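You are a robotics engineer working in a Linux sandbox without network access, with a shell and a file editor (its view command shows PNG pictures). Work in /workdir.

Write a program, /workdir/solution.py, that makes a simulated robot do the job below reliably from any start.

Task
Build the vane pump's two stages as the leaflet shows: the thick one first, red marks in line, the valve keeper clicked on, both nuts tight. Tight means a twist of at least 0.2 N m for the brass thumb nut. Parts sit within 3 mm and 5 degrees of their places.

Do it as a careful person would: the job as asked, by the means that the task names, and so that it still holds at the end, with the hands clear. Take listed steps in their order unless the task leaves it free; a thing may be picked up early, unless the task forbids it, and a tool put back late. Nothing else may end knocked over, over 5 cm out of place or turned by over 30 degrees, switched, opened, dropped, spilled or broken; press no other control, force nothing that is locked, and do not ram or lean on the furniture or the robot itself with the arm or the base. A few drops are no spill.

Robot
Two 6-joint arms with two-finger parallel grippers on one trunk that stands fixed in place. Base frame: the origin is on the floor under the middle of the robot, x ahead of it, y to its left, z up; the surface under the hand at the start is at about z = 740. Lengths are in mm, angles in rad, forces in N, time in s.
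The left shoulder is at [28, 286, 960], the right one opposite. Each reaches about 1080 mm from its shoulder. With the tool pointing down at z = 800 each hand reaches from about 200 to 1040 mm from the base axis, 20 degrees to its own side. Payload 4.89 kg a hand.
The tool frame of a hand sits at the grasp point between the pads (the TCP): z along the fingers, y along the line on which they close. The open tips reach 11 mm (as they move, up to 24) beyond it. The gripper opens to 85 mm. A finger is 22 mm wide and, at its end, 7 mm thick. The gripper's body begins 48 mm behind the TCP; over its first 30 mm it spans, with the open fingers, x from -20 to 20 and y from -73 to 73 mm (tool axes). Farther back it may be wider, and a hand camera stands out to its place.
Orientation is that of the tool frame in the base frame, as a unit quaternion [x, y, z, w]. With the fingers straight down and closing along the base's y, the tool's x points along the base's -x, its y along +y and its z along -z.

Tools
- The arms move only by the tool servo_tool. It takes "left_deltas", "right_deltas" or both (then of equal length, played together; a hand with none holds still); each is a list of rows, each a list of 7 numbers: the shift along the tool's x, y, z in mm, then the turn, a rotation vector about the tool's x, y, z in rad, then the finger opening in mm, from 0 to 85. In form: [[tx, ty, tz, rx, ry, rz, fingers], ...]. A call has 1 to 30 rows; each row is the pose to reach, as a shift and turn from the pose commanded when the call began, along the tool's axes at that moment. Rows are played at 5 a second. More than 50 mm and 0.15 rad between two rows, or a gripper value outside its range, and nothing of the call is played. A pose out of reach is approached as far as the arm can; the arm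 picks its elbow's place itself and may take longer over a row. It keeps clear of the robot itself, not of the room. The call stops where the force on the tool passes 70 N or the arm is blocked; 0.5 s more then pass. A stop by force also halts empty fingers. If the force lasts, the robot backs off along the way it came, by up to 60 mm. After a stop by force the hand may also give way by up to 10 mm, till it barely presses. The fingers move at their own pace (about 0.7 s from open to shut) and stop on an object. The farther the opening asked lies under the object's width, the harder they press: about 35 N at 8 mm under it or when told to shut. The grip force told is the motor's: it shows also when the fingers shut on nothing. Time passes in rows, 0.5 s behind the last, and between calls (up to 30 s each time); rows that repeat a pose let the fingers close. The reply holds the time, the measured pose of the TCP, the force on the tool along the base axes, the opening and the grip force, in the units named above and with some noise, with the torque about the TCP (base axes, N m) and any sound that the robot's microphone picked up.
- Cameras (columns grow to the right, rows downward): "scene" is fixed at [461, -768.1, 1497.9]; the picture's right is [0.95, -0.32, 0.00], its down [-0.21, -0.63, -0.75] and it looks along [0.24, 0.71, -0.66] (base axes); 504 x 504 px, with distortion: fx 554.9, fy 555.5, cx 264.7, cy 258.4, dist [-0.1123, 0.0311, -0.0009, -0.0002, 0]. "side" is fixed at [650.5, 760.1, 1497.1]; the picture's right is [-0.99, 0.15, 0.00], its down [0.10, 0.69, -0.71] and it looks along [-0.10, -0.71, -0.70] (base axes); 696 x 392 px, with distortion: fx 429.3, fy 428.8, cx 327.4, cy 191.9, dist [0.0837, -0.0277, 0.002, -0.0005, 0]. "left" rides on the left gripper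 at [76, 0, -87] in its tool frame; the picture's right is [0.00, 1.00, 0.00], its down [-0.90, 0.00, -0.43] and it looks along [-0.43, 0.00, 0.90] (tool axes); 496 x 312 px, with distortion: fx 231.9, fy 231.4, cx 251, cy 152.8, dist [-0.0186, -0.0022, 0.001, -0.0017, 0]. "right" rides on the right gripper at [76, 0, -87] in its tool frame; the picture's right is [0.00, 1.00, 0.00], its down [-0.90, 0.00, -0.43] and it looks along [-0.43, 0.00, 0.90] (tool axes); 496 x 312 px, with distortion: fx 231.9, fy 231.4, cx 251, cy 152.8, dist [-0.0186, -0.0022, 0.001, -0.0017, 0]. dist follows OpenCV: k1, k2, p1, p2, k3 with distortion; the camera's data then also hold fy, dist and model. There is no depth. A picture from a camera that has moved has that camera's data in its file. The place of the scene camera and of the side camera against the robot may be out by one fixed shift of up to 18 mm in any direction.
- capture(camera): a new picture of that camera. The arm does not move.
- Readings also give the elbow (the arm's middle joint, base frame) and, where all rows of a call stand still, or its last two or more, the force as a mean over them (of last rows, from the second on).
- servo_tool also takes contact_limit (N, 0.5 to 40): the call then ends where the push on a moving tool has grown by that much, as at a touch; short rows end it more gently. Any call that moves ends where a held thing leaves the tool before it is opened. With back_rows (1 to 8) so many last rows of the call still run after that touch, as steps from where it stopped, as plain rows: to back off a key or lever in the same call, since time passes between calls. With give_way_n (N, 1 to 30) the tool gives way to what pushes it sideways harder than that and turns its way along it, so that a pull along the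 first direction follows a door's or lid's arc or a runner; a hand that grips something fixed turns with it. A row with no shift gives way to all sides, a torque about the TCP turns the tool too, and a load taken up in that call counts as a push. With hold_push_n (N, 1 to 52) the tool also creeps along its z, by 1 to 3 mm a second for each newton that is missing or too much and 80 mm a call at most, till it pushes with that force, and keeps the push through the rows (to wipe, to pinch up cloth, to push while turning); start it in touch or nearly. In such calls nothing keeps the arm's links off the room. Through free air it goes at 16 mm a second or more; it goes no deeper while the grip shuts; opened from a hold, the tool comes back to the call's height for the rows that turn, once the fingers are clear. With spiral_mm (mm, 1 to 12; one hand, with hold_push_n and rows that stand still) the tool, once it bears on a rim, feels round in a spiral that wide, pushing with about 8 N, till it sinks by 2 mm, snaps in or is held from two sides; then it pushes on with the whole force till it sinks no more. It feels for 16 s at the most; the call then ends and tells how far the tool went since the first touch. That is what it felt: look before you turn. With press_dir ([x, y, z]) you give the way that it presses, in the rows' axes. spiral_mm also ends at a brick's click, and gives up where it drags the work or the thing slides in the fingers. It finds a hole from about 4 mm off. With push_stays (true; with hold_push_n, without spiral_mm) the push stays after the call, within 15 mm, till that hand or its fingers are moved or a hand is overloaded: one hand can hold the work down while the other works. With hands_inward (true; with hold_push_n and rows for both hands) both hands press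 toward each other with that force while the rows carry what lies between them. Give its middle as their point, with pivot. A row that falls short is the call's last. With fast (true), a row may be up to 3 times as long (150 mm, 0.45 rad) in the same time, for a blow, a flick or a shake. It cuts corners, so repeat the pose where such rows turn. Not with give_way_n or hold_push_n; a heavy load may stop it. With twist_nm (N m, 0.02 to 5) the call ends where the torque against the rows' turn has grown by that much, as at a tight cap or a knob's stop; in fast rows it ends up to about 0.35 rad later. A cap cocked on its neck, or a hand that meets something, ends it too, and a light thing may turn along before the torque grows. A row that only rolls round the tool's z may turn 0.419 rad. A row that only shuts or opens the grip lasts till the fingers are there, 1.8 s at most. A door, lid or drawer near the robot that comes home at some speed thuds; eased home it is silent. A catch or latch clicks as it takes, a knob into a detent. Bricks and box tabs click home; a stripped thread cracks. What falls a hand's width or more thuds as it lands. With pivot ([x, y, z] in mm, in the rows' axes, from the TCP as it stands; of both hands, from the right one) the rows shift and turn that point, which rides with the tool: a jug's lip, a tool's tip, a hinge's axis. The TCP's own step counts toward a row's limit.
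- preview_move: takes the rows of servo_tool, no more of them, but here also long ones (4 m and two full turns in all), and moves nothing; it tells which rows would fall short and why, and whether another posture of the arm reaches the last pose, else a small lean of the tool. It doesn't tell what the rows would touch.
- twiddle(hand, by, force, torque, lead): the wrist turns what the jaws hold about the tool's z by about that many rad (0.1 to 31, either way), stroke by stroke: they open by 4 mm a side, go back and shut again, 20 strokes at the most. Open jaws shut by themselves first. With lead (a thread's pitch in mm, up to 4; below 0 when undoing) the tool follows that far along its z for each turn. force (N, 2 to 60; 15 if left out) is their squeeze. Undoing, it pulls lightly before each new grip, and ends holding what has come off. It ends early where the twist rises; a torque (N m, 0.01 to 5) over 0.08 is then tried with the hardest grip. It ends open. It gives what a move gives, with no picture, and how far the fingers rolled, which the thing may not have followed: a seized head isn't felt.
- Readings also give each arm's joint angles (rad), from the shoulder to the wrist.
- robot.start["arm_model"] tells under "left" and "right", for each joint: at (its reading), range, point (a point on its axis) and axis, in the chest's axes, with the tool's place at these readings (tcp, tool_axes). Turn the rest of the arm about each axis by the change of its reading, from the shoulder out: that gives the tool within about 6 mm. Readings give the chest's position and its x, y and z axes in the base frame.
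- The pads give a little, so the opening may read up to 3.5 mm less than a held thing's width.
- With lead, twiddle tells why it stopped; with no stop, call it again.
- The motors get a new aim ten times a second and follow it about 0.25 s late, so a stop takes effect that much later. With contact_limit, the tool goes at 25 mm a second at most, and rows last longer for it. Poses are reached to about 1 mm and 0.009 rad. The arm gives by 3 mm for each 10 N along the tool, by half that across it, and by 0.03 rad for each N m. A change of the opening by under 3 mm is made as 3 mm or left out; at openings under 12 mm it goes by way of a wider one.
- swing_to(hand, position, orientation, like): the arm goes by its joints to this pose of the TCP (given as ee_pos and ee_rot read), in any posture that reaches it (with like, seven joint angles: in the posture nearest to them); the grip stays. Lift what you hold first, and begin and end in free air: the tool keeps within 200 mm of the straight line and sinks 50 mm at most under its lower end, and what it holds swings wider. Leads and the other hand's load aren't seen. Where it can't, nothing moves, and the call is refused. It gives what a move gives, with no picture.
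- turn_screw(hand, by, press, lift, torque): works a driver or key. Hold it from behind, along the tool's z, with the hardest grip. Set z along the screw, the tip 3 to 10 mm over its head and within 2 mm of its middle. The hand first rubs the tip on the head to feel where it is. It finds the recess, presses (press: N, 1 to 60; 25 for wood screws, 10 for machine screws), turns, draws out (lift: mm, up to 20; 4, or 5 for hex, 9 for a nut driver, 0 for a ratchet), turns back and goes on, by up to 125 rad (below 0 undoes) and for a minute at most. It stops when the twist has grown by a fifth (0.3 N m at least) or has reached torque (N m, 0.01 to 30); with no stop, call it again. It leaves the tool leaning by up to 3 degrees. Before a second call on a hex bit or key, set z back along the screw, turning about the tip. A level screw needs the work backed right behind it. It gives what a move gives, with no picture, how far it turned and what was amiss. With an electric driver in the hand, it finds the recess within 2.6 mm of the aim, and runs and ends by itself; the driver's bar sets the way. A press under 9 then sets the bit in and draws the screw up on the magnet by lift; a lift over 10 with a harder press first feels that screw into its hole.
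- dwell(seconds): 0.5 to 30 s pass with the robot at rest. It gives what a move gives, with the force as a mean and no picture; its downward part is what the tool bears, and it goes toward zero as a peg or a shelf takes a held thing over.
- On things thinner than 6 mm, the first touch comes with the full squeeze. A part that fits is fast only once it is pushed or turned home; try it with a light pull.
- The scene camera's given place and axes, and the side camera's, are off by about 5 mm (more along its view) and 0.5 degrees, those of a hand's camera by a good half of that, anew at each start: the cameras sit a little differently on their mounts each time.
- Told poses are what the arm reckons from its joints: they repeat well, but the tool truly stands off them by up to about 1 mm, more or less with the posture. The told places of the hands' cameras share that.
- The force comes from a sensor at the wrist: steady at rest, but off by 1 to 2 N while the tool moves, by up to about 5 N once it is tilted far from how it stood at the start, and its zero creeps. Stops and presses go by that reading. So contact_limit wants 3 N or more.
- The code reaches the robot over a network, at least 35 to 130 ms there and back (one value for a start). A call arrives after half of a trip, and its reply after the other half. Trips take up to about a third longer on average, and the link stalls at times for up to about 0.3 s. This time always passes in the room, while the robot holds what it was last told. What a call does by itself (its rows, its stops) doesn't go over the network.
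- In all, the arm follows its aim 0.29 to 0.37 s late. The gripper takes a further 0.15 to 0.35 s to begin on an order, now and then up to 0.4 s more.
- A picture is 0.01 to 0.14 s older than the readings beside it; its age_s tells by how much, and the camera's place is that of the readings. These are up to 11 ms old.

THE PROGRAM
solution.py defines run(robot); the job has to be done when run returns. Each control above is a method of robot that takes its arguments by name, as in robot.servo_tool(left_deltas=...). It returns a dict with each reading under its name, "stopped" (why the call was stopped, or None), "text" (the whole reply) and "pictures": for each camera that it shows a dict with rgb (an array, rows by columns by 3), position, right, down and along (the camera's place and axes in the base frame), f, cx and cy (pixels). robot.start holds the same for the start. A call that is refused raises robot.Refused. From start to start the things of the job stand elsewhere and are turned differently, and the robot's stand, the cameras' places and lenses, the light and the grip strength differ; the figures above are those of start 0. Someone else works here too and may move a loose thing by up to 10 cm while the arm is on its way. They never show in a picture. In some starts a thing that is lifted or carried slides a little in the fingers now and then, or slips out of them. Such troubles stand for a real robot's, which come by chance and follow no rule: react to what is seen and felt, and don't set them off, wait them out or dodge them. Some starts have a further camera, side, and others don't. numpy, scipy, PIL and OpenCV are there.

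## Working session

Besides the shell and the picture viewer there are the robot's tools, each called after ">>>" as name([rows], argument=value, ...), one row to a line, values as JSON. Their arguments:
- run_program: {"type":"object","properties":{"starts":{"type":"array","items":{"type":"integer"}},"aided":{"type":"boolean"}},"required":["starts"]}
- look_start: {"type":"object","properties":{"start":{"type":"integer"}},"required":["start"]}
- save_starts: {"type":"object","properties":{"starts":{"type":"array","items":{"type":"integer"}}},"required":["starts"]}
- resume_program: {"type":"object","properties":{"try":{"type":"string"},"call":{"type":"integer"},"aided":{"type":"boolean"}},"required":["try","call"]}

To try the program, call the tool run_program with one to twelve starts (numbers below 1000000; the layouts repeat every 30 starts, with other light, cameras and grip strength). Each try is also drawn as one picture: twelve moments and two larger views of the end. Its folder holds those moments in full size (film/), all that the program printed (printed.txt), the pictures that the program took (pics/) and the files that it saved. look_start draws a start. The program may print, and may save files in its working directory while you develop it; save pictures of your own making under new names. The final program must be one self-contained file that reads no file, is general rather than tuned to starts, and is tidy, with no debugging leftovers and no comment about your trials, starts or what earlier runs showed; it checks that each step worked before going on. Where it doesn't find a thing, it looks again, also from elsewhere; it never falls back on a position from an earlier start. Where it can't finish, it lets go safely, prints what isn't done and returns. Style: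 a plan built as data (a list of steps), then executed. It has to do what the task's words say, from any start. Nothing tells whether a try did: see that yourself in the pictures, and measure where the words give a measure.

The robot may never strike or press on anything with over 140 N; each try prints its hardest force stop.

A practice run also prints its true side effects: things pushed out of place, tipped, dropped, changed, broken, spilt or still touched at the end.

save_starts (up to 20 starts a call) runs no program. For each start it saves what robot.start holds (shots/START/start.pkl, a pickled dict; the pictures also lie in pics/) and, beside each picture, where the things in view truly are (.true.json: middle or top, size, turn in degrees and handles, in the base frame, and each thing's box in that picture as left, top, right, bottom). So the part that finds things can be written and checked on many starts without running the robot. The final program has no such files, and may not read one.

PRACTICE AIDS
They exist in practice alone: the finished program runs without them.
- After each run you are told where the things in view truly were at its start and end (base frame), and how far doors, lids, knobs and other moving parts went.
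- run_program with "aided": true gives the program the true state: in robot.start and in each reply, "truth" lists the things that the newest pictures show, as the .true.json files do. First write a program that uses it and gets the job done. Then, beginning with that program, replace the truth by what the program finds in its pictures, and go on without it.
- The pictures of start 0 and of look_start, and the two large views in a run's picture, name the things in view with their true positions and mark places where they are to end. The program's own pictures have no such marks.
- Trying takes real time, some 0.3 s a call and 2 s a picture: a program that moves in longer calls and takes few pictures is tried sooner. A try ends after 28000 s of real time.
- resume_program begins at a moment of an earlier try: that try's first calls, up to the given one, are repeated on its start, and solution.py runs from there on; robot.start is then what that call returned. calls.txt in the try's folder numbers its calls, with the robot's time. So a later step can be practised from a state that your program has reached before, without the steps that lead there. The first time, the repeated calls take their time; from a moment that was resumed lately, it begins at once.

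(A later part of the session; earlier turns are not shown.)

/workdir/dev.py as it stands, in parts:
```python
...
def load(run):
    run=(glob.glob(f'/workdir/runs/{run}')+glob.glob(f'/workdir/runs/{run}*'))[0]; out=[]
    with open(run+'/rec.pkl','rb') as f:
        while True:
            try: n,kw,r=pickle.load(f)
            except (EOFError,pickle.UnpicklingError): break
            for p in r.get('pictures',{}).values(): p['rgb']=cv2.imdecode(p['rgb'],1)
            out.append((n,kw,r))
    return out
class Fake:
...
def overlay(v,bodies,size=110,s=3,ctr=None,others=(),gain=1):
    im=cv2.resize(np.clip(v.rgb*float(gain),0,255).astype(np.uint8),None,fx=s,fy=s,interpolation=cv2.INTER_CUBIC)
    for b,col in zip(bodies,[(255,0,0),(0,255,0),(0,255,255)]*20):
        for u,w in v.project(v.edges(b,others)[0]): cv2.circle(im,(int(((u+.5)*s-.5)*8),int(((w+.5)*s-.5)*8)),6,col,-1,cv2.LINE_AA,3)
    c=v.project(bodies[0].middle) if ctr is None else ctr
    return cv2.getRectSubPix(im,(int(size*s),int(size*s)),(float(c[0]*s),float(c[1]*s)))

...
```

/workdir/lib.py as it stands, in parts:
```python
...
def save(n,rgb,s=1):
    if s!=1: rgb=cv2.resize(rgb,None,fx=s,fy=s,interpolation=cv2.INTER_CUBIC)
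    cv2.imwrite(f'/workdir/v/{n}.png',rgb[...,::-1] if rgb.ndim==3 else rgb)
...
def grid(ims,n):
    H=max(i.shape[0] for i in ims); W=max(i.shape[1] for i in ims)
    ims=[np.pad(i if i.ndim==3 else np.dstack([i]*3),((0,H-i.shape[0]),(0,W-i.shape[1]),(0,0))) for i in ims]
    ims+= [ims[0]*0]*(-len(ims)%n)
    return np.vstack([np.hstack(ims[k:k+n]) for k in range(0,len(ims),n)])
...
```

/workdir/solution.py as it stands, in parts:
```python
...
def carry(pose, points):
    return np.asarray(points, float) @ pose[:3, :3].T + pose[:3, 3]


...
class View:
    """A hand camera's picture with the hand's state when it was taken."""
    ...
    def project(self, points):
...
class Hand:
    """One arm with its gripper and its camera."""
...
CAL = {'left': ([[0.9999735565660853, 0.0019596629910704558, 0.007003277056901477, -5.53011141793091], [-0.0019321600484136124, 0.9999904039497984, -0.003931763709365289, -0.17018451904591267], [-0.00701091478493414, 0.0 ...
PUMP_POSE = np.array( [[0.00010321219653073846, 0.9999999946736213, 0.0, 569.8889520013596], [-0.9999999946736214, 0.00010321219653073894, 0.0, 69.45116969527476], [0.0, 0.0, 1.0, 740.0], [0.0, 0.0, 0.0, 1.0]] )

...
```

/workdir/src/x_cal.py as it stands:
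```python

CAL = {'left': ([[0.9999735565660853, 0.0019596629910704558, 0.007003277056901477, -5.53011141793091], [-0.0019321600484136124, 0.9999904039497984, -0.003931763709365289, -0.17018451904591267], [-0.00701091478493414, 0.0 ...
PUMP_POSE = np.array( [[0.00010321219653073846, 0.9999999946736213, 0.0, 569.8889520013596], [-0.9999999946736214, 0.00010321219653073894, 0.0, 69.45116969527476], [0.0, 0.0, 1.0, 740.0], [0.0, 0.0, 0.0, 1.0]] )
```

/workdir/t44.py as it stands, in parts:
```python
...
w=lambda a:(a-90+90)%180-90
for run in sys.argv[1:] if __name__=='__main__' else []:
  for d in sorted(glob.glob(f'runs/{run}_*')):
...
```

```bash
cd /workdir; cat runs/038_start42/log.txt | tr -d "',"; cat > t52.py <<'E'
import sys,numpy as np, solution as S, cv2, runpy
from dev import *
def tops(run):
    M=runpy.run_path(f'runs/{run}/solution.py'); R=load(run); H={s:S.Hand(Fake(R[0][2]),s) for s in('left','right')}
    for h in H.values(): h.mount,h.frame=map(np.array,M['CAL'][h.side]); h.opening=85
    note=None; out=[]
    for n,kw,r in R[1:]:
        if n=='note': note=kw
        elif n=='capture':
            v=S.View(H[kw['camera']],r['pictures'][kw['camera']]); v.note=note; top=note['top']
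            T=[t for t in r['truth'] if abs(t['centre'][2]-740-(top-9-4*(top<60)))<2.5 and 'stator' not in t['name']]
            v.true=[int(t['yaw']%180-90) for t in sorted(T,key=lambda t:t['centre'][1])]; v.pump=M['PUMP_POSE']; out.append(v)
    return out
if __name__=='__main__':
    ims=[]
    for run in sys.argv[1:]:
      for v in tops(run)[:6]:
        im=overlay(v,[],100,4,ctr=v.project(S.carry(v.pump,(0,3.5,v.note['top']))),gain=np.clip(120/np.median(v.rgb),1,2.5)); cv2.putText(im,f"{v.note['height']} {v.true}",(2,12),0,.45,(255,255,0),1); ims.append(im)
    save('film',grid(ims,3))
E
python3 t52.py 038_start42
```

```text
[-7 0 0] 0.2 [[t 0.27] [t -0.15]] z -0.2 [-7 -6 -1]
[-7 -6 -1] 0.7 [[t -0.27] [t 0.2]] z -0.4 [8 6 8]
[8 6 8] 0.2 [[t -0.17]] z -0.2 [7 5 7]
[7 5 7] 0.7 [[t 0.27] [t -0.2]] z -0.1 [-6 -6 -7]
[-6 -6 -7] 0.2 [[t 0.22]] z -0.3 [-4 -5 -7]
[-4 -5 -7] 0.7 [[t 0.27]] z -0.2 [-2 -1 -4]
[-2 -1 -4] 0.2 [[s 3.5] [s -3.5] [s np.int64(0)]] z -0.3 [-1 0 0]
[-1 0 0] 0.2 [[t -0.27] [t 0.15]] z -0.3 [-3 -3 -3]
[-3 -3 -3] 0.7 [[t 0.17]] z -0.2 [-1 -1 -3]
[-1 -1 -3] 0.2 [[t -0.27] [t 0.2]] z -0.1 [1 1 3]
[1 1 3] 0.7 [[t 0.27] [t -0.2]] z -0.3 [-9 -6 -10]
[-9 -6 -10] 0.7 [[s 3.5] [s -3.5] [s np.int64(0)]] z -0.3 [-6 -6 -8]
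[-6 -6 -8] 0.2 [[t 0.27]] z -0.2 [-1 1 -5]
[-1 1 -5] 0.7 [[t 0.17]] z -0.3 [1 2 -4]
[1 2 -4] 0.2 [[t 0.17]] z -0.1 [1 2 -1]
[1 2 -1] 0.2 [[t 0.17]] z -0.5 [3 2 1]
[3 2 1] 0.2 [[t -0.27]] z -0.2 [-1 0 1]
[-1 0 1] 0.7 [[t -0.27] [t 0.15]] z -0.5 [7 6 7]
[7 6 7] 0.2 [[t -0.17]] z -2.0 [5 0 3]
[5 0 3] 0.7 [[t -0.17]] z -0.3 [0 0 2]
[0 0 2] 0.2 [[t -0.27]] z -0.4 [-3 -5 -3]
[-3 -5 -3] 0.2 [[t -0.27] [t 0.2]] z -0.3 [1 5 8]
[1 5 8] 0.7 [[t 0.27] [t -0.2]] z -0.1 [-7 -6 -8]
[-7 -6 -8] 0.2 [[s 3.5] [s -3.5] [s np.int64(0)]] z -0.2 [-6 -3 -4]
[-6 -3 -4] 0.2 [[t 0.27] [t -0.15]] z -0.4 [-6 -6 -4]
[-6 -6 -4] 0.7 [[t 0.22]] z -0.2 [-5 -4 -4]
[-5 -4 -4] 0.7 [[t 0.17]] z -0.5 [-4 0 -2]
[-4 0 -2] 0.2 [[t -0.27] [t 0.2]] z -0.3 [1 6 6]
[1 6 6] 0.2 [[t -0.27] [t 0.15]] z -2.0 [6 6 7]
[6 6 7] 0.2 [[t -0.17]] z -0.4 [6 4 6]
```

View /workdir/v/film.png

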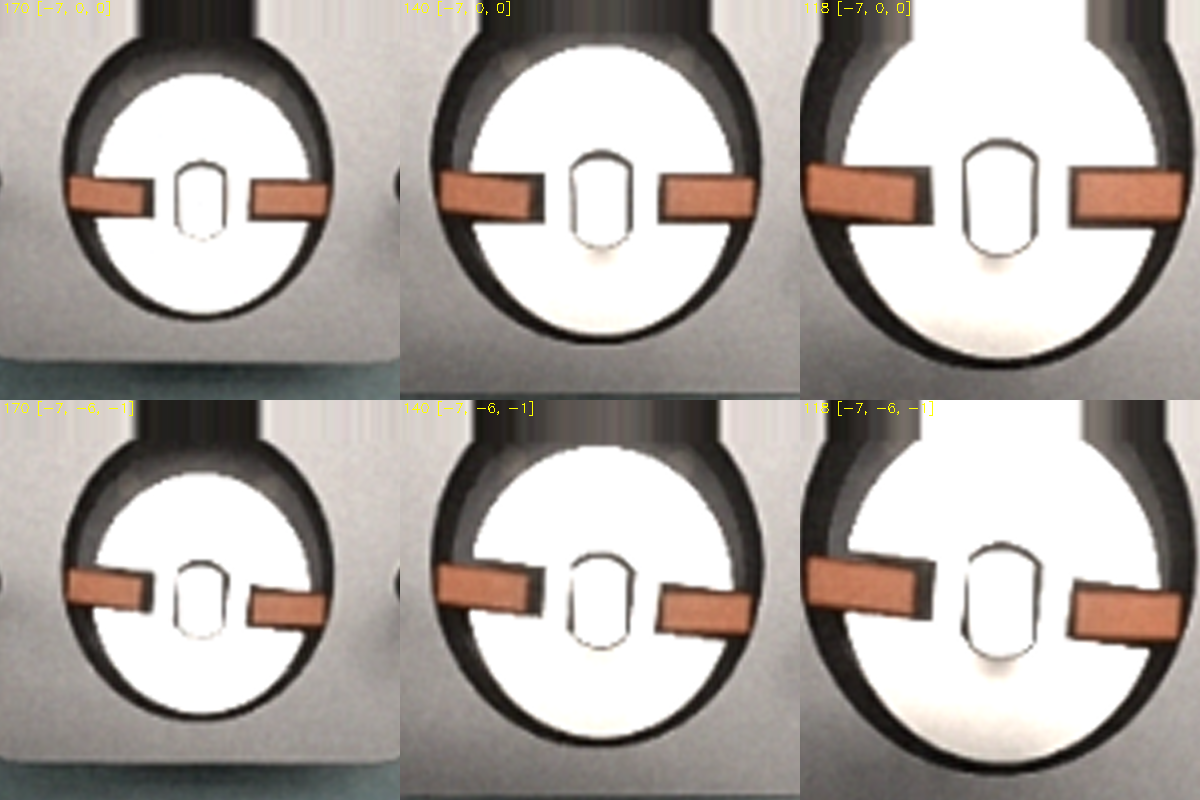

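```bash
cd /workdir; ls; ls src; wc -l src/*; cat mk.sh final.sh mksq.sh mkd.sh
```

```text
cal.py
calib.pkl
dev.py
f.py
film.py
final.sh
fl.sh
hist.py
lib.py
log.txt
m1.py
m2.py
m3.py
m4.py
mk.sh
mkd.sh
mkset.py
mksq.sh
mot.py
o1.txt
o2.txt
old
pics
rt.py
runs
scene3.pkl
sets
shots
sm.sh
solution.py
src
st.py
start0
t1.py
t10.py
t11.py
t12.py
t13.py
t14.py
t15.py
t16.py
t17.py
t18.py
t19.py
t2.py
t20.py
t21.py
t22.py
t23.py
t24.py
t25.py
t26.py
t27.py
t28.py
t29.py
t3.py
t30.py
t31.py
t32.py
t33.py
t34.py
t35.py
t36.py
t37.py
t38.py
t39.py
t4.py
t40.py
t41.py
t42.py
t43.py
t44.py
t45.py
t46.py
t47.py
t48.py
t49.py
t5.py
t50.py
t51.py
t52.py
t6.py
t7.py
t8.py
t9.py
v
10_geom.py
20_view.py
30_parts.py
35_search.py
40_hand.py
50_plan.py
60_job.py
dev_drill.py
dev_rec.py
x_cal.py
x_drop.py
x_drop2.py
x_drop3.py
x_drop4.py
x_drop5.py
x_exp1.py
x_rock.py
x_run.py
x_sq.py
x_sq2.py
   313 src/10_geom.py
   194 src/20_view.py
   103 src/30_parts.py
   213 src/35_search.py
   110 src/40_hand.py
    54 src/50_plan.py
   676 src/60_job.py
    74 src/dev_drill.py
    92 src/dev_rec.py
     3 src/x_cal.py
    18 src/x_drop.py
    49 src/x_drop2.py
    48 src/x_drop3.py
    47 src/x_drop4.py
    51 src/x_drop5.py
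   122 src/x_exp1.py
    28 src/x_rock.py
    24 src/x_run.py
    35 src/x_sq.py
    38 src/x_sq2.py
  2292 total
cat src/10_geom.py src/20_view.py src/30_parts.py src/35_search.py src/40_hand.py src/50_plan.py src/60_job.py src/dev_rec.py > solution.py
# the program without its logging
cat src/10_geom.py src/20_view.py src/30_parts.py src/35_search.py src/40_hand.py src/50_plan.py src/60_job.py | grep -v -E '^\s*(log|self\.robot\.note)\(' > ${1:-solution.py}
sh mk.sh; python3 cal.py $1 > src/x_cal.py; cat src/x_cal.py src/x_sq2.py >> solution.py; cat >> solution.py <<F
TOP, LEAN, SEED, ROUNDS, HEIGHTS, PRESS = $2, -0.9, $3, $4, (170, 140, 118), (0.2, 0.7)
ACTS = [[("t", .17)], [("t", .22)], [("t", .27)], [("t", .27), ("t", -.15)], [("s", 3.5), ("s", -3.5), ("s", 0)], [("t", -.27), ("t", .2)]]
F
# mkd.sh MODE SEED 'CHANCE dict'
sh mk.sh; cat src/dev_drill.py >> solution.py; printf '\n\nMODE, SEED, CHANCE = "%s", %s, %s\n' "$1" "$2" "$3" >> solution.py
```

```bash
cd /workdir; cat src/10_geom.py src/20_view.py
```

```text
import itertools
from contextlib import suppress
from dataclasses import dataclass
from functools import cache, cached_property
from typing import NamedTuple

import cv2
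import numpy as np
from numpy.linalg import inv, norm
from scipy import ndimage
from scipy.spatial.transform import Rotation

TABLE = 740.0
X, Y, Z = np.eye(3)


# ---------------------------------------------------------------- poses (4 x 4 matrices)

def shift(x=0.0, y=0.0, z=0.0):
    pose = np.eye(4)
    pose[:3, 3] = x, y, z
    return pose


def turn(vector):
    pose = np.eye(4)
    pose[:3, :3] = Rotation.from_rotvec(vector).as_matrix()
    return pose


def placed(x, y, z, yaw=0.0):
    return shift(x, y, z) @ turn(yaw * Z)


def raised(pose, by):
    return shift(0, 0, by) @ pose


def at_height(pose, z):
    return raised(pose, z - pose[2, 3])


def facing(x, z):
    """The turned pose with these axes."""
    pose = np.eye(4)
    pose[:3, :3] = np.c_[x, np.cross(z, x), z]
    return pose


def apart(first, second):
    """Distance and angle between two poses."""
    return norm(first[:3, 3] - second[:3, 3]), norm(turn_of(inv(first) @ second))


def carry(pose, points):
    return np.asarray(points, float) @ pose[:3, :3].T + pose[:3, 3]


def nudged(pose, twist, about):
    """The pose, turned about a point and shifted, both along the base axes."""
    return shift(*(about + twist[:3])) @ turn(twist[3:]) @ shift(*-about) @ pose


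def plumb(pose):
    """The pose, turned by the shortest way so that its z points straight down."""
    tipping = unit(np.cross(pose[:3, 2], -Z)) * np.arccos(np.clip(-pose[2, 2], -1, 1))
    return nudged(pose, np.r_[0, 0, 0, tipping], pose[:3, 3])


def turn_of(pose):
    return Rotation.from_matrix(pose[:3, :3]).as_rotvec()


def yaw_of(pose):
    return np.arctan2(pose[1, 0], pose[0, 0])


def wrap(angle):
    return (angle + np.pi) % (2 * np.pi) - np.pi


def unit(vector):
    return vector / (norm(vector, axis=-1, keepdims=True) + 1e-9)


DOWN = turn(np.pi * Y)


# ---------------------------------------------------------------- shapes

class Solid(NamedTuple):
    """A prism along z: a rectangle of half sizes a, b whose corners have the radius r."""
    a: float
    b: float
    r: float
    z0: float
    z1: float
    x: float = 0.0
    y: float = 0.0

    def across(self, points):
        """Signed distance from the outline, seen along z."""
        u = abs(points[..., 0] - self.x) - self.a + self.r
        v = abs(points[..., 1] - self.y) - self.b + self.r
        return np.hypot(u.clip(0), v.clip(0)) + np.maximum(u, v).clip(None, 0) - self.r

    def distance(self, points):
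        across, along = self.across(points), np.maximum(self.z0 - points[..., 2], points[..., 2] - self.z1)
        return np.hypot(across.clip(0), along.clip(0)) + np.maximum(across, along).clip(None, 0)

    def farthest(self, direction):
        return (self.x, self.y) + np.sign(direction) * (self.a - self.r, self.b - self.r) + self.r * direction

    def corners(self):
        return np.array(list(itertools.product(
            (self.x - self.a, self.x + self.a), (self.y - self.b, self.y + self.b), (self.z0, self.z1))))

    def hides(self, points, eye):
        way = eye - points + 1e-9
        low, high = self.corners()[[0, -1]]
        first, second = (low + 0.05 - points) / way, (high - 0.05 - points) / way
        enter = np.minimum(first, second).max(1).clip(0)
        leave = np.maximum(first, second).min(1).clip(None, 1)
        along = np.linspace(enter, leave, 7)[..., None]
        return (enter < leave) & (self.across(points + along * way).min(0) < -0.1)


def disc(r, z0, z1, x=0.0, y=0.0):
    return Solid(r, r, r, z0, z1, x, y)


def block(x0, x1, y0, y1, z0, z1):
    return Solid(abs(x1 - x0) / 2, abs(y1 - y0) / 2, 0.3, z0, z1, (x0 + x1) / 2, (y0 + y1) / 2)


@cache
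def outline(solid):
    """Evenly spaced points of a solid's outline, and the outward directions there."""
    angles = (np.arange(200) + 0.5) * np.pi / 100
    path = solid.farthest(np.c_[np.cos(angles), np.sin(angles)])
    path = np.vstack([path, path[:1]])
    length = np.r_[0, norm(np.diff(path, axis=0), axis=1).cumsum()]
    count = 4 * round(np.sqrt(length[-1]) * 1.1)
    at = (np.arange(count) + 0.5) * length[-1] / count
    points = np.c_[np.interp(at, length, path[:, 0]), np.interp(at, length, path[:, 1])]
    outward = np.c_[[solid.across(points + step) - solid.across(points - step) for step in 0.05 * np.eye(2)]].T
    return points, unit(outward)


@cache
def wall(solid):
    """Points on a solid's wall."""
    rim = outline(solid)[0]
    return np.vstack([np.c_[rim, np.full(len(rim), z)] for z in np.linspace(solid.z0, solid.z1, int((solid.z1 - solid.z0) / 15) + 2)])


@dataclass(frozen=True)
class Shape:
    """Solids, and holes or prints of which only the rims are seen."""
    solids: tuple
    holes: tuple = ()
    notches: tuple = ()

    @cached_property
    def height(self):
        return max(solid.z1 for solid in self.solids)

    @cached_property
    def middle(self):
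        return np.array([0, 0, self.solids[0].z1 / 2])

    @cached_property
    def round(self):
        return self.solids[0].r == self.solids[0].a

    @cached_property
    def radius(self):
        return max(np.hypot(abs(s.x) + s.a - s.r, abs(s.y) + s.b - s.r) + s.r for s in self.solids)

    @cached_property
    def skin(self):
        return np.vstack([wall(solid) for solid in self.solids])

    @cached_property
    def rims(self):
        """Each rim's solid, points, outward directions and whether a wall stands under it."""
        rims = []
        for solid in self.solids + self.holes + self.notches:
            points, outward = outline(solid)
            keep = np.ones(len(points), bool)
            if solid in self.notches:
                keep = self.solids[0].across(points) < -0.7
            elif solid in self.solids:
                for notch in self.notches:
                    keep &= notch.across(points) > 0.7
            rims.append((solid, points[keep], outward[keep], solid in self.solids))
        return rims

    def on_top(self, points):
        """Which of the points, seen along z, lie on the first solid's top face."""
        first = self.solids[0]
        taken = [solid.across(points) < 0 for solid in self.solids + self.holes + self.notches
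                 if solid != first and solid.z1 >= first.z1]
        return (first.across(points) < 0) & ~np.any(taken, axis=0)

    @cached_property
    def face(self):
        """Points on that top face, away from its rims."""
        first = self.solids[0]
        grid = np.dstack(np.meshgrid(*(np.linspace(-half, half, 9) * 0.85 for half in (first.a, first.b))))
        grid = (grid + (first.x, first.y))[self.on_top(grid + (first.x, first.y))]
        return np.c_[grid, np.full(len(grid), first.z1)]

    def edges(self, eye):
        """Points and directions of the edges that an eye at this place sees."""
        points, along = [], []
        for solid, rim, outward, walled in self.rims:
            sight = eye[:2] - rim
            breadth = (sight * outward).sum(1) * (solid.z1 - solid.z0) * walled
            broad = breadth > 1.8 * norm(eye - (solid.x, solid.y, solid.z1))
            for z, facing in ((solid.z1, eye[2] > solid.z1), (solid.z0, eye[2] < solid.z0)):
                keep = broad | facing
                points.append(np.c_[rim, np.full(len(rim), z)][keep])
                along.append(np.c_[-outward[:, 1], outward[:, 0], np.zeros(len(rim))][keep])
            if broad.any():
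                count = max(2, round(np.sqrt(solid.z1 - solid.z0) * 1.5))
                heights = solid.z0 + (np.arange(count) + 0.5) / count * (solid.z1 - solid.z0)
                for side in (1, -1):
                    flank = np.array([solid.x, solid.y])
                    for _ in range(3):
                        flank = solid.farthest(unit(flank - eye[:2])[::-1] * (side, -side))
                    points.append(np.c_[np.tile(flank, (count, 1)), heights])
                    along.append(np.tile(Z, (count, 1)))
        points, along = np.vstack(points), np.vstack(along)
        seen = ~self.hides(points, eye)
        return points[seen], along[seen]

    def stripes(self, eye):
        """Points on the round walls that face an eye, and the way that the shading runs there."""
        points = np.vstack([np.c_[rim, np.full(len(rim), z)][(unit(eye[:2] - rim) * outward).sum(1) > 0.5]
                            for solid, rim, outward, walled in self.rims if walled
                            for z in np.linspace(solid.z0, solid.z1, int((solid.z1 - solid.z0) / 5) + 2)[1:-1]])
        return points, np.tile(Z, (len(points), 1))

    def hides(self, points, eye):
        return np.any([solid.hides(points, eye) for solid in self.solids], axis=0)


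class Body(NamedTuple):
    shape: Shape
    pose: np.ndarray

    @property
    def middle(self):
        return carry(self.pose, self.shape.middle)

    @property
    def skin(self):
        return carry(self.pose, self.shape.skin)

    @property
    def face(self):
        """Points of the first solid that show its colour from above: on its top, or half way along if it lies on its side."""
        first = self.shape.solids[0]
        return carry(self.pose, self.shape.face - (first.z1 - first.z0) * (1 - np.round(self.pose[2, 2])) / 2 * Z)

    @property
    def deck(self):
        """The height of the first solid's top, on which other things may come to lie."""
        return self.pose[2, 3] + self.shape.solids[0].z1

    def beside(self, point):
        """How far a point lies outside that solid's outline."""
        return self.shape.solids[0].across(carry(inv(self.pose), point))

    def hides(self, points, eye):
        back = inv(self.pose)
        return self.shape.hides(carry(back, points), carry(back, eye))

    def distance(self, points, far=40.0):
        """Signed distance of the nearest of the points, up to far."""
        points, skin = carry(inv(self.pose), points), self.shape.skin
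        points = points[((points > skin.min(0) - far) & (points < skin.max(0) + far)).all(1)]
        return min(solid.distance(points).min(initial=far) for solid in self.shape.solids) if len(points) else far

    def gap(self, others, far=40.0):
        """The least room between this body and the others, up to far."""
        skin, least = self.skin, far
        for other in others:
            if norm(skin - other.pose[:3, 3], axis=1).min() < np.hypot(other.shape.radius, other.shape.height) + far:
                least = min(least, other.distance(skin, far), self.distance(other.skin, far))
        return least


def tip_reach(opening):
    """How far the finger tips reach beyond the TCP; they swing on an arc."""
    return np.sqrt(57.15 ** 2 - (opening / 2 - 5.1) ** 2) - 32.2


@cache
def jaws(opening):
    """Pads, fingers, links and palm in the tool frame."""
    tip, half = tip_reach(opening), opening / 2
    fingers = (block(-wide, wide, side * half, side * (half + thick), back, front) for side in (1, -1)
               for wide, thick, back, front in ((11, 7, tip - 12, tip), (11, 14, tip - 42, tip - 12), (14, 32, -48, tip - 42)))
    return Shape((*fingers, block(-15.5, 15.5, -73, 73, -62, -48)))


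@cache
def gripper(opening):
    """The jaws with the hand's body, its camera and the wrist."""
    return Shape((*jaws(opening).solids, block(-20, 20, -73, 73, -78, -62), Solid(38, 60, 36, -170, -78),
                  block(45, 100, -24, 24, -125, -70), disc(60, -300, -170)))


# ---------------------------------------------------------------- pictures

class View:
    """A hand camera's picture with the hand's state when it was taken."""

    def __init__(self, hand, picture):
        self.hand, self.rgb = hand, picture["rgb"]
        self.told = shift(*picture["position"])
        self.told[:3, :3] = Rotation.from_matrix(np.c_[picture["right"], picture["down"], picture["along"]]).as_matrix()
        self.opening = round(hand.opening)
        self.focal = np.array([picture["f"], picture.get("fy", picture["f"])])
        self.centre = np.array([picture["cx"], picture["cy"]])
        self.dist = np.array(picture.get("dist", [0.0] * 5), float)

    @property
    def pose(self):
        return self.hand.frame @ self.told @ self.hand.mount

    @property
    def tool(self):
        return self.hand.frame @ self.told @ inv(CAMERA)

    @property
    def eye(self):
        return self.pose[:3, 3]

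    def project(self, points):
        local = carry(inv(self.pose), points)
        depth = local[..., 2].clip(1)
        x, y = (local[..., 0] / depth).clip(-2, 2), (local[..., 1] / depth).clip(-2, 2)
        k1, k2, p1, p2, k3 = self.dist
        r = x * x + y * y
        scale = 1 + r * (k1 + r * (k2 + r * k3))
        bent = np.stack([x * scale + 2 * p1 * x * y + p2 * (r + 2 * x * x),
                         y * scale + 2 * p2 * x * y + p1 * (r + 2 * y * y)], -1)
        return bent * self.focal + self.centre

    def inside(self, pixels):
        return ((pixels > 3) & (pixels < np.array(self.rgb.shape[1::-1]) - 4)).all(-1)

    def sees(self, points, others=()):
        seen = self.inside(self.project(points)) & ~Body(jaws(self.opening), self.tool).hides(points, self.eye)
        for body in others:
            seen &= ~body.hides(points + Z, self.eye)
        return seen

    @cached_property
    def smooth(self):
        return cv2.GaussianBlur(self.rgb.astype(np.float32), (0, 0), 0.6)

    @cached_property
    def faint(self):
        """For each pixel, the slope of brightness that grain and soft shadows reach."""
        grey = self.smooth.mean(2)
        grain = np.median(abs(cv2.Sobel(grey, -1, 1, 0, scale=1 / 8)))
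        return 2.0 * grain + 0.02 * cv2.GaussianBlur(grey, (0, 0), 2)

    @cached_property
    def grain_of_edges(self):
        """For each pixel, a vector of length 0 to 1 at twice the angle of the edge there."""
        gx, gy = (cv2.Sobel(self.smooth, -1, *order, scale=1 / 8) for order in ((1, 0), (0, 1)))
        xx, yy, xy = (gx * gx).mean(2), (gy * gy).mean(2), (gx * gy).mean(2)
        power = xx + yy
        strongest = cv2.dilate(power, np.ones((5, 5), np.uint8))
        return np.dstack([yy - xx, -2 * xy]) / (0.7 * power + 0.3 * strongest + self.faint ** 2)[..., None]

    @cached_property
    def open_sight(self):
        """For each pixel, 1 where the fingers leave the sight free."""
        free = np.pad(np.ones(np.array(self.rgb.shape[:2]) - 4, np.float32), 2)
        for solid in jaws(self.opening).solids:
            corners = self.project(carry(self.tool, solid.corners())).astype(np.int32)
            cv2.fillConvexPoly(free, cv2.convexHull(corners), 0)
        return cv2.erode(free, np.ones((9, 9), np.uint8), borderValue=1)

    @cached_property
    def tint(self):
        """For each pixel, its hue as a vector, and its brightness; both against the grey table."""
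        def against(grey):
            red, green, blue = np.moveaxis(self.smooth / grey, 2, 0)
            bright = (red + green + blue) / 3
            return np.dstack([np.dstack([red - (green + blue) / 2, 0.87 * (green - blue)]) / (bright + 0.15)[..., None], bright])

        grey = np.float32([128, 128, 128])
        for limit in (0.25, 0.12, 0.08):
            grey = np.median(self.smooth[(norm(against(grey)[..., :2], axis=2) < limit) & (self.open_sight > 0)], axis=0)
        return against(grey)

    def forget(self, earlier):
        """Blinds the view to the edges that an earlier one from the same place shows too."""
        table = [(self.eye[0] + ahead, self.eye[1] + aside, TABLE + 10) for ahead in (0, 100, 200) for aside in (-150, 0, 150)]
        mapping = cv2.findHomography(earlier.project(table), self.project(table))[0]
        before = cv2.warpPerspective(earlier.smooth, mapping, self.rgb.shape[1::-1], borderMode=cv2.BORDER_REPLICATE)
        now, before = (np.log(image + 12) for image in (self.smooth, before))
        before += cv2.GaussianBlur(now - before, (0, 0), 12)
        around = np.ones((3, 3), np.uint8)
        change = np.maximum(now - cv2.dilate(before, around), cv2.erode(before, around) - now).clip(0).max(2)
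        change = cv2.dilate(cv2.GaussianBlur(change, (0, 0), 1.2), np.ones((7, 7), np.uint8))
        self.grain_of_edges = self.grain_of_edges * (change / (np.median(change) + 0.01) - 1.5).clip(0, 1)[..., None]

    def overlook(self, bodies):
        """Blinds the view to the edges of known bodies."""
        keep = np.ones(self.rgb.shape[:2], np.uint8)
        for body in bodies:
            points, along = self.edges(body, [other for other in bodies if other is not body])
            strokes = self.project(points[:, None] + along[:, None] * [[-3], [3]])
            cv2.polylines(keep, list(np.int32(strokes * 8)), False, 0, 3, shift=3)
        self.grain_of_edges = self.grain_of_edges * keep[..., None]

    def edges(self, body, others=(), lines=Shape.edges):
        """The body's visible edge points in the base frame, and their directions."""
        points, along = lines(body.shape, carry(inv(body.pose), self.eye))
        points, along = carry(body.pose, points), along @ body.pose[:3, :3].T
        seen = self.sees(points, others)
        return points[seen], along[seen]

    def agreement(self, points, along):
        """How well the picture's edges run along the given ones, point by point."""
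        pixels = self.project(points)
        way = unit(self.project(points + 0.2 * along) - pixels)
        found = sample(self.grain_of_edges, pixels)
        return found[..., 0] * (way[..., 0] ** 2 - way[..., 1] ** 2) + found[..., 1] * 2 * way[..., 0] * way[..., 1]

    def nearest_edges(self, pixels, normals, reach):
        """Distance along each normal to the best edge within reach, and how distinct that is."""
        steps = np.arange(-reach - 1, reach + 1.01, 0.25)
        strip = sample(self.smooth, pixels[:, None] + steps[:, None] * normals[:, None], cv2.INTER_CUBIC)
        slope, steps = norm(strip[:, 4:] - strip[:, :-4], axis=2) / np.sqrt(3), steps[2:-2]
        before, at, after = slope[:, :-2], slope[:, 1:-1], slope[:, 2:]
        merit = at * ((at >= before) & (at >= after)) * np.exp(-(steps[1:-1] / reach) ** 2)
        best = np.arange(len(pixels)), merit.argmax(1)
        between = 0.5 * (before - after)[best] / np.minimum((before - 2 * at + after)[best], -1e-6)
        strength = at[best] ** 2 * (merit[best] > 0)
        return (steps[1:-1][best[1]] + 0.25 * between.clip(-1, 1),
                strength / (strength + 4 * sample(self.faint, pixels) ** 2 + 1e-6))


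def sample(image, pixels, method=cv2.INTER_LINEAR):
    flat = pixels.reshape(-1, 2).astype(np.float32)
    padded = np.pad(flat, ((0, 1024 - len(flat) % 1024), (0, 0))).reshape(-1, 1024, 2)
    values = cv2.remap(image, padded, None, method).reshape(-1, *image.shape[2:])
    return values[:len(flat)].reshape(pixels.shape[:-1] + image.shape[2:])


def match(views, body, others=()):
    """The share of the body's edges that the views bear out. On a round body that lies, the shading counts too."""
    found, shares = [], []
    for lines in (Shape.edges, Shape.stripes)[:1 + (body.shape.round and abs(body.pose[2, 2]) < 0.5)]:
        found += [point for view in views for point in view.agreement(*view.edges(body, others, lines))]
        shares.append(sum(found) / max(len(found), 12))
    return max(shares)


def freedom(shifts=(), turns=()):
    """The ways in which a pose may be out: shifts and turns, each as long as is likely."""
    return np.array([[*way, 0, 0, 0] for way in shifts] + [[0, 0, 0, *way] for way in turns], float).T


ON_TABLE = freedom((5 * X, 5 * Y, 0.3 * Z), (0.2 * Z,))
ANY_WAY = freedom((5 * X, 5 * Y, 5 * Z), (0.3 * X, 0.3 * Y, 0.3 * Z))
MOUNT_ERROR = np.array([3, 3, 3, 0.005, 0.005, 0.005])


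def refine(views, body, free=ON_TABLE, others=(), reaches=(4, 3, 2, 1.5, 1.5), calibrate=False):
    """Draws the body's edges onto those of the views. With calibrate, the camera's mount gives too."""
    count = free.shape[1]
    state = np.zeros(count + 6 * calibrate)
    hand, start, mount = views[0].hand, body, views[0].hand.mount
    for reach in reaches:
        slopes, misses, weights = [], [], []
        for view in views:
            points, along = view.edges(body, others)
            pixels = view.project(points)
            normals = unit(view.project(points + 0.2 * along) - pixels)[:, ::-1] * (1, -1)
            miss, weight = view.nearest_edges(pixels, normals, reach)
            pull = np.stack([((view.project(points + 0.1 * axis) - pixels) * normals).sum(1) for axis in (X, Y, Z)], 1) * 10
            slope = np.c_[pull, np.cross(points - body.middle, pull)] @ free
            if calibrate:
                axes = view.pose[:3, :3]
                slope = np.c_[slope, -np.c_[pull @ axes, np.cross(points - view.eye, pull) @ axes] * MOUNT_ERROR]
            slopes.append(slope), misses.append(miss), weights.append(weight)
        slope, miss, weight = np.vstack(slopes), np.concatenate(misses), np.concatenate(weights)
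        step = np.zeros_like(state)
        for scale in reach * np.array([1, 0.5, 0.3, 0.25]):
            trust = weight / (1 + ((miss - slope @ step) / scale) ** 2) / reach ** 2 * 4
            step = np.linalg.solve(slope.T * trust @ slope + np.eye(len(state)), slope.T @ (trust * miss) - state)
        state += step
        body = Body(body.shape, nudged(start.pose, free @ state[:count], start.middle))
        if calibrate:
            hand.mount = mount @ nudged(np.eye(4), state[count:] * MOUNT_ERROR, np.zeros(3))
    return body
```

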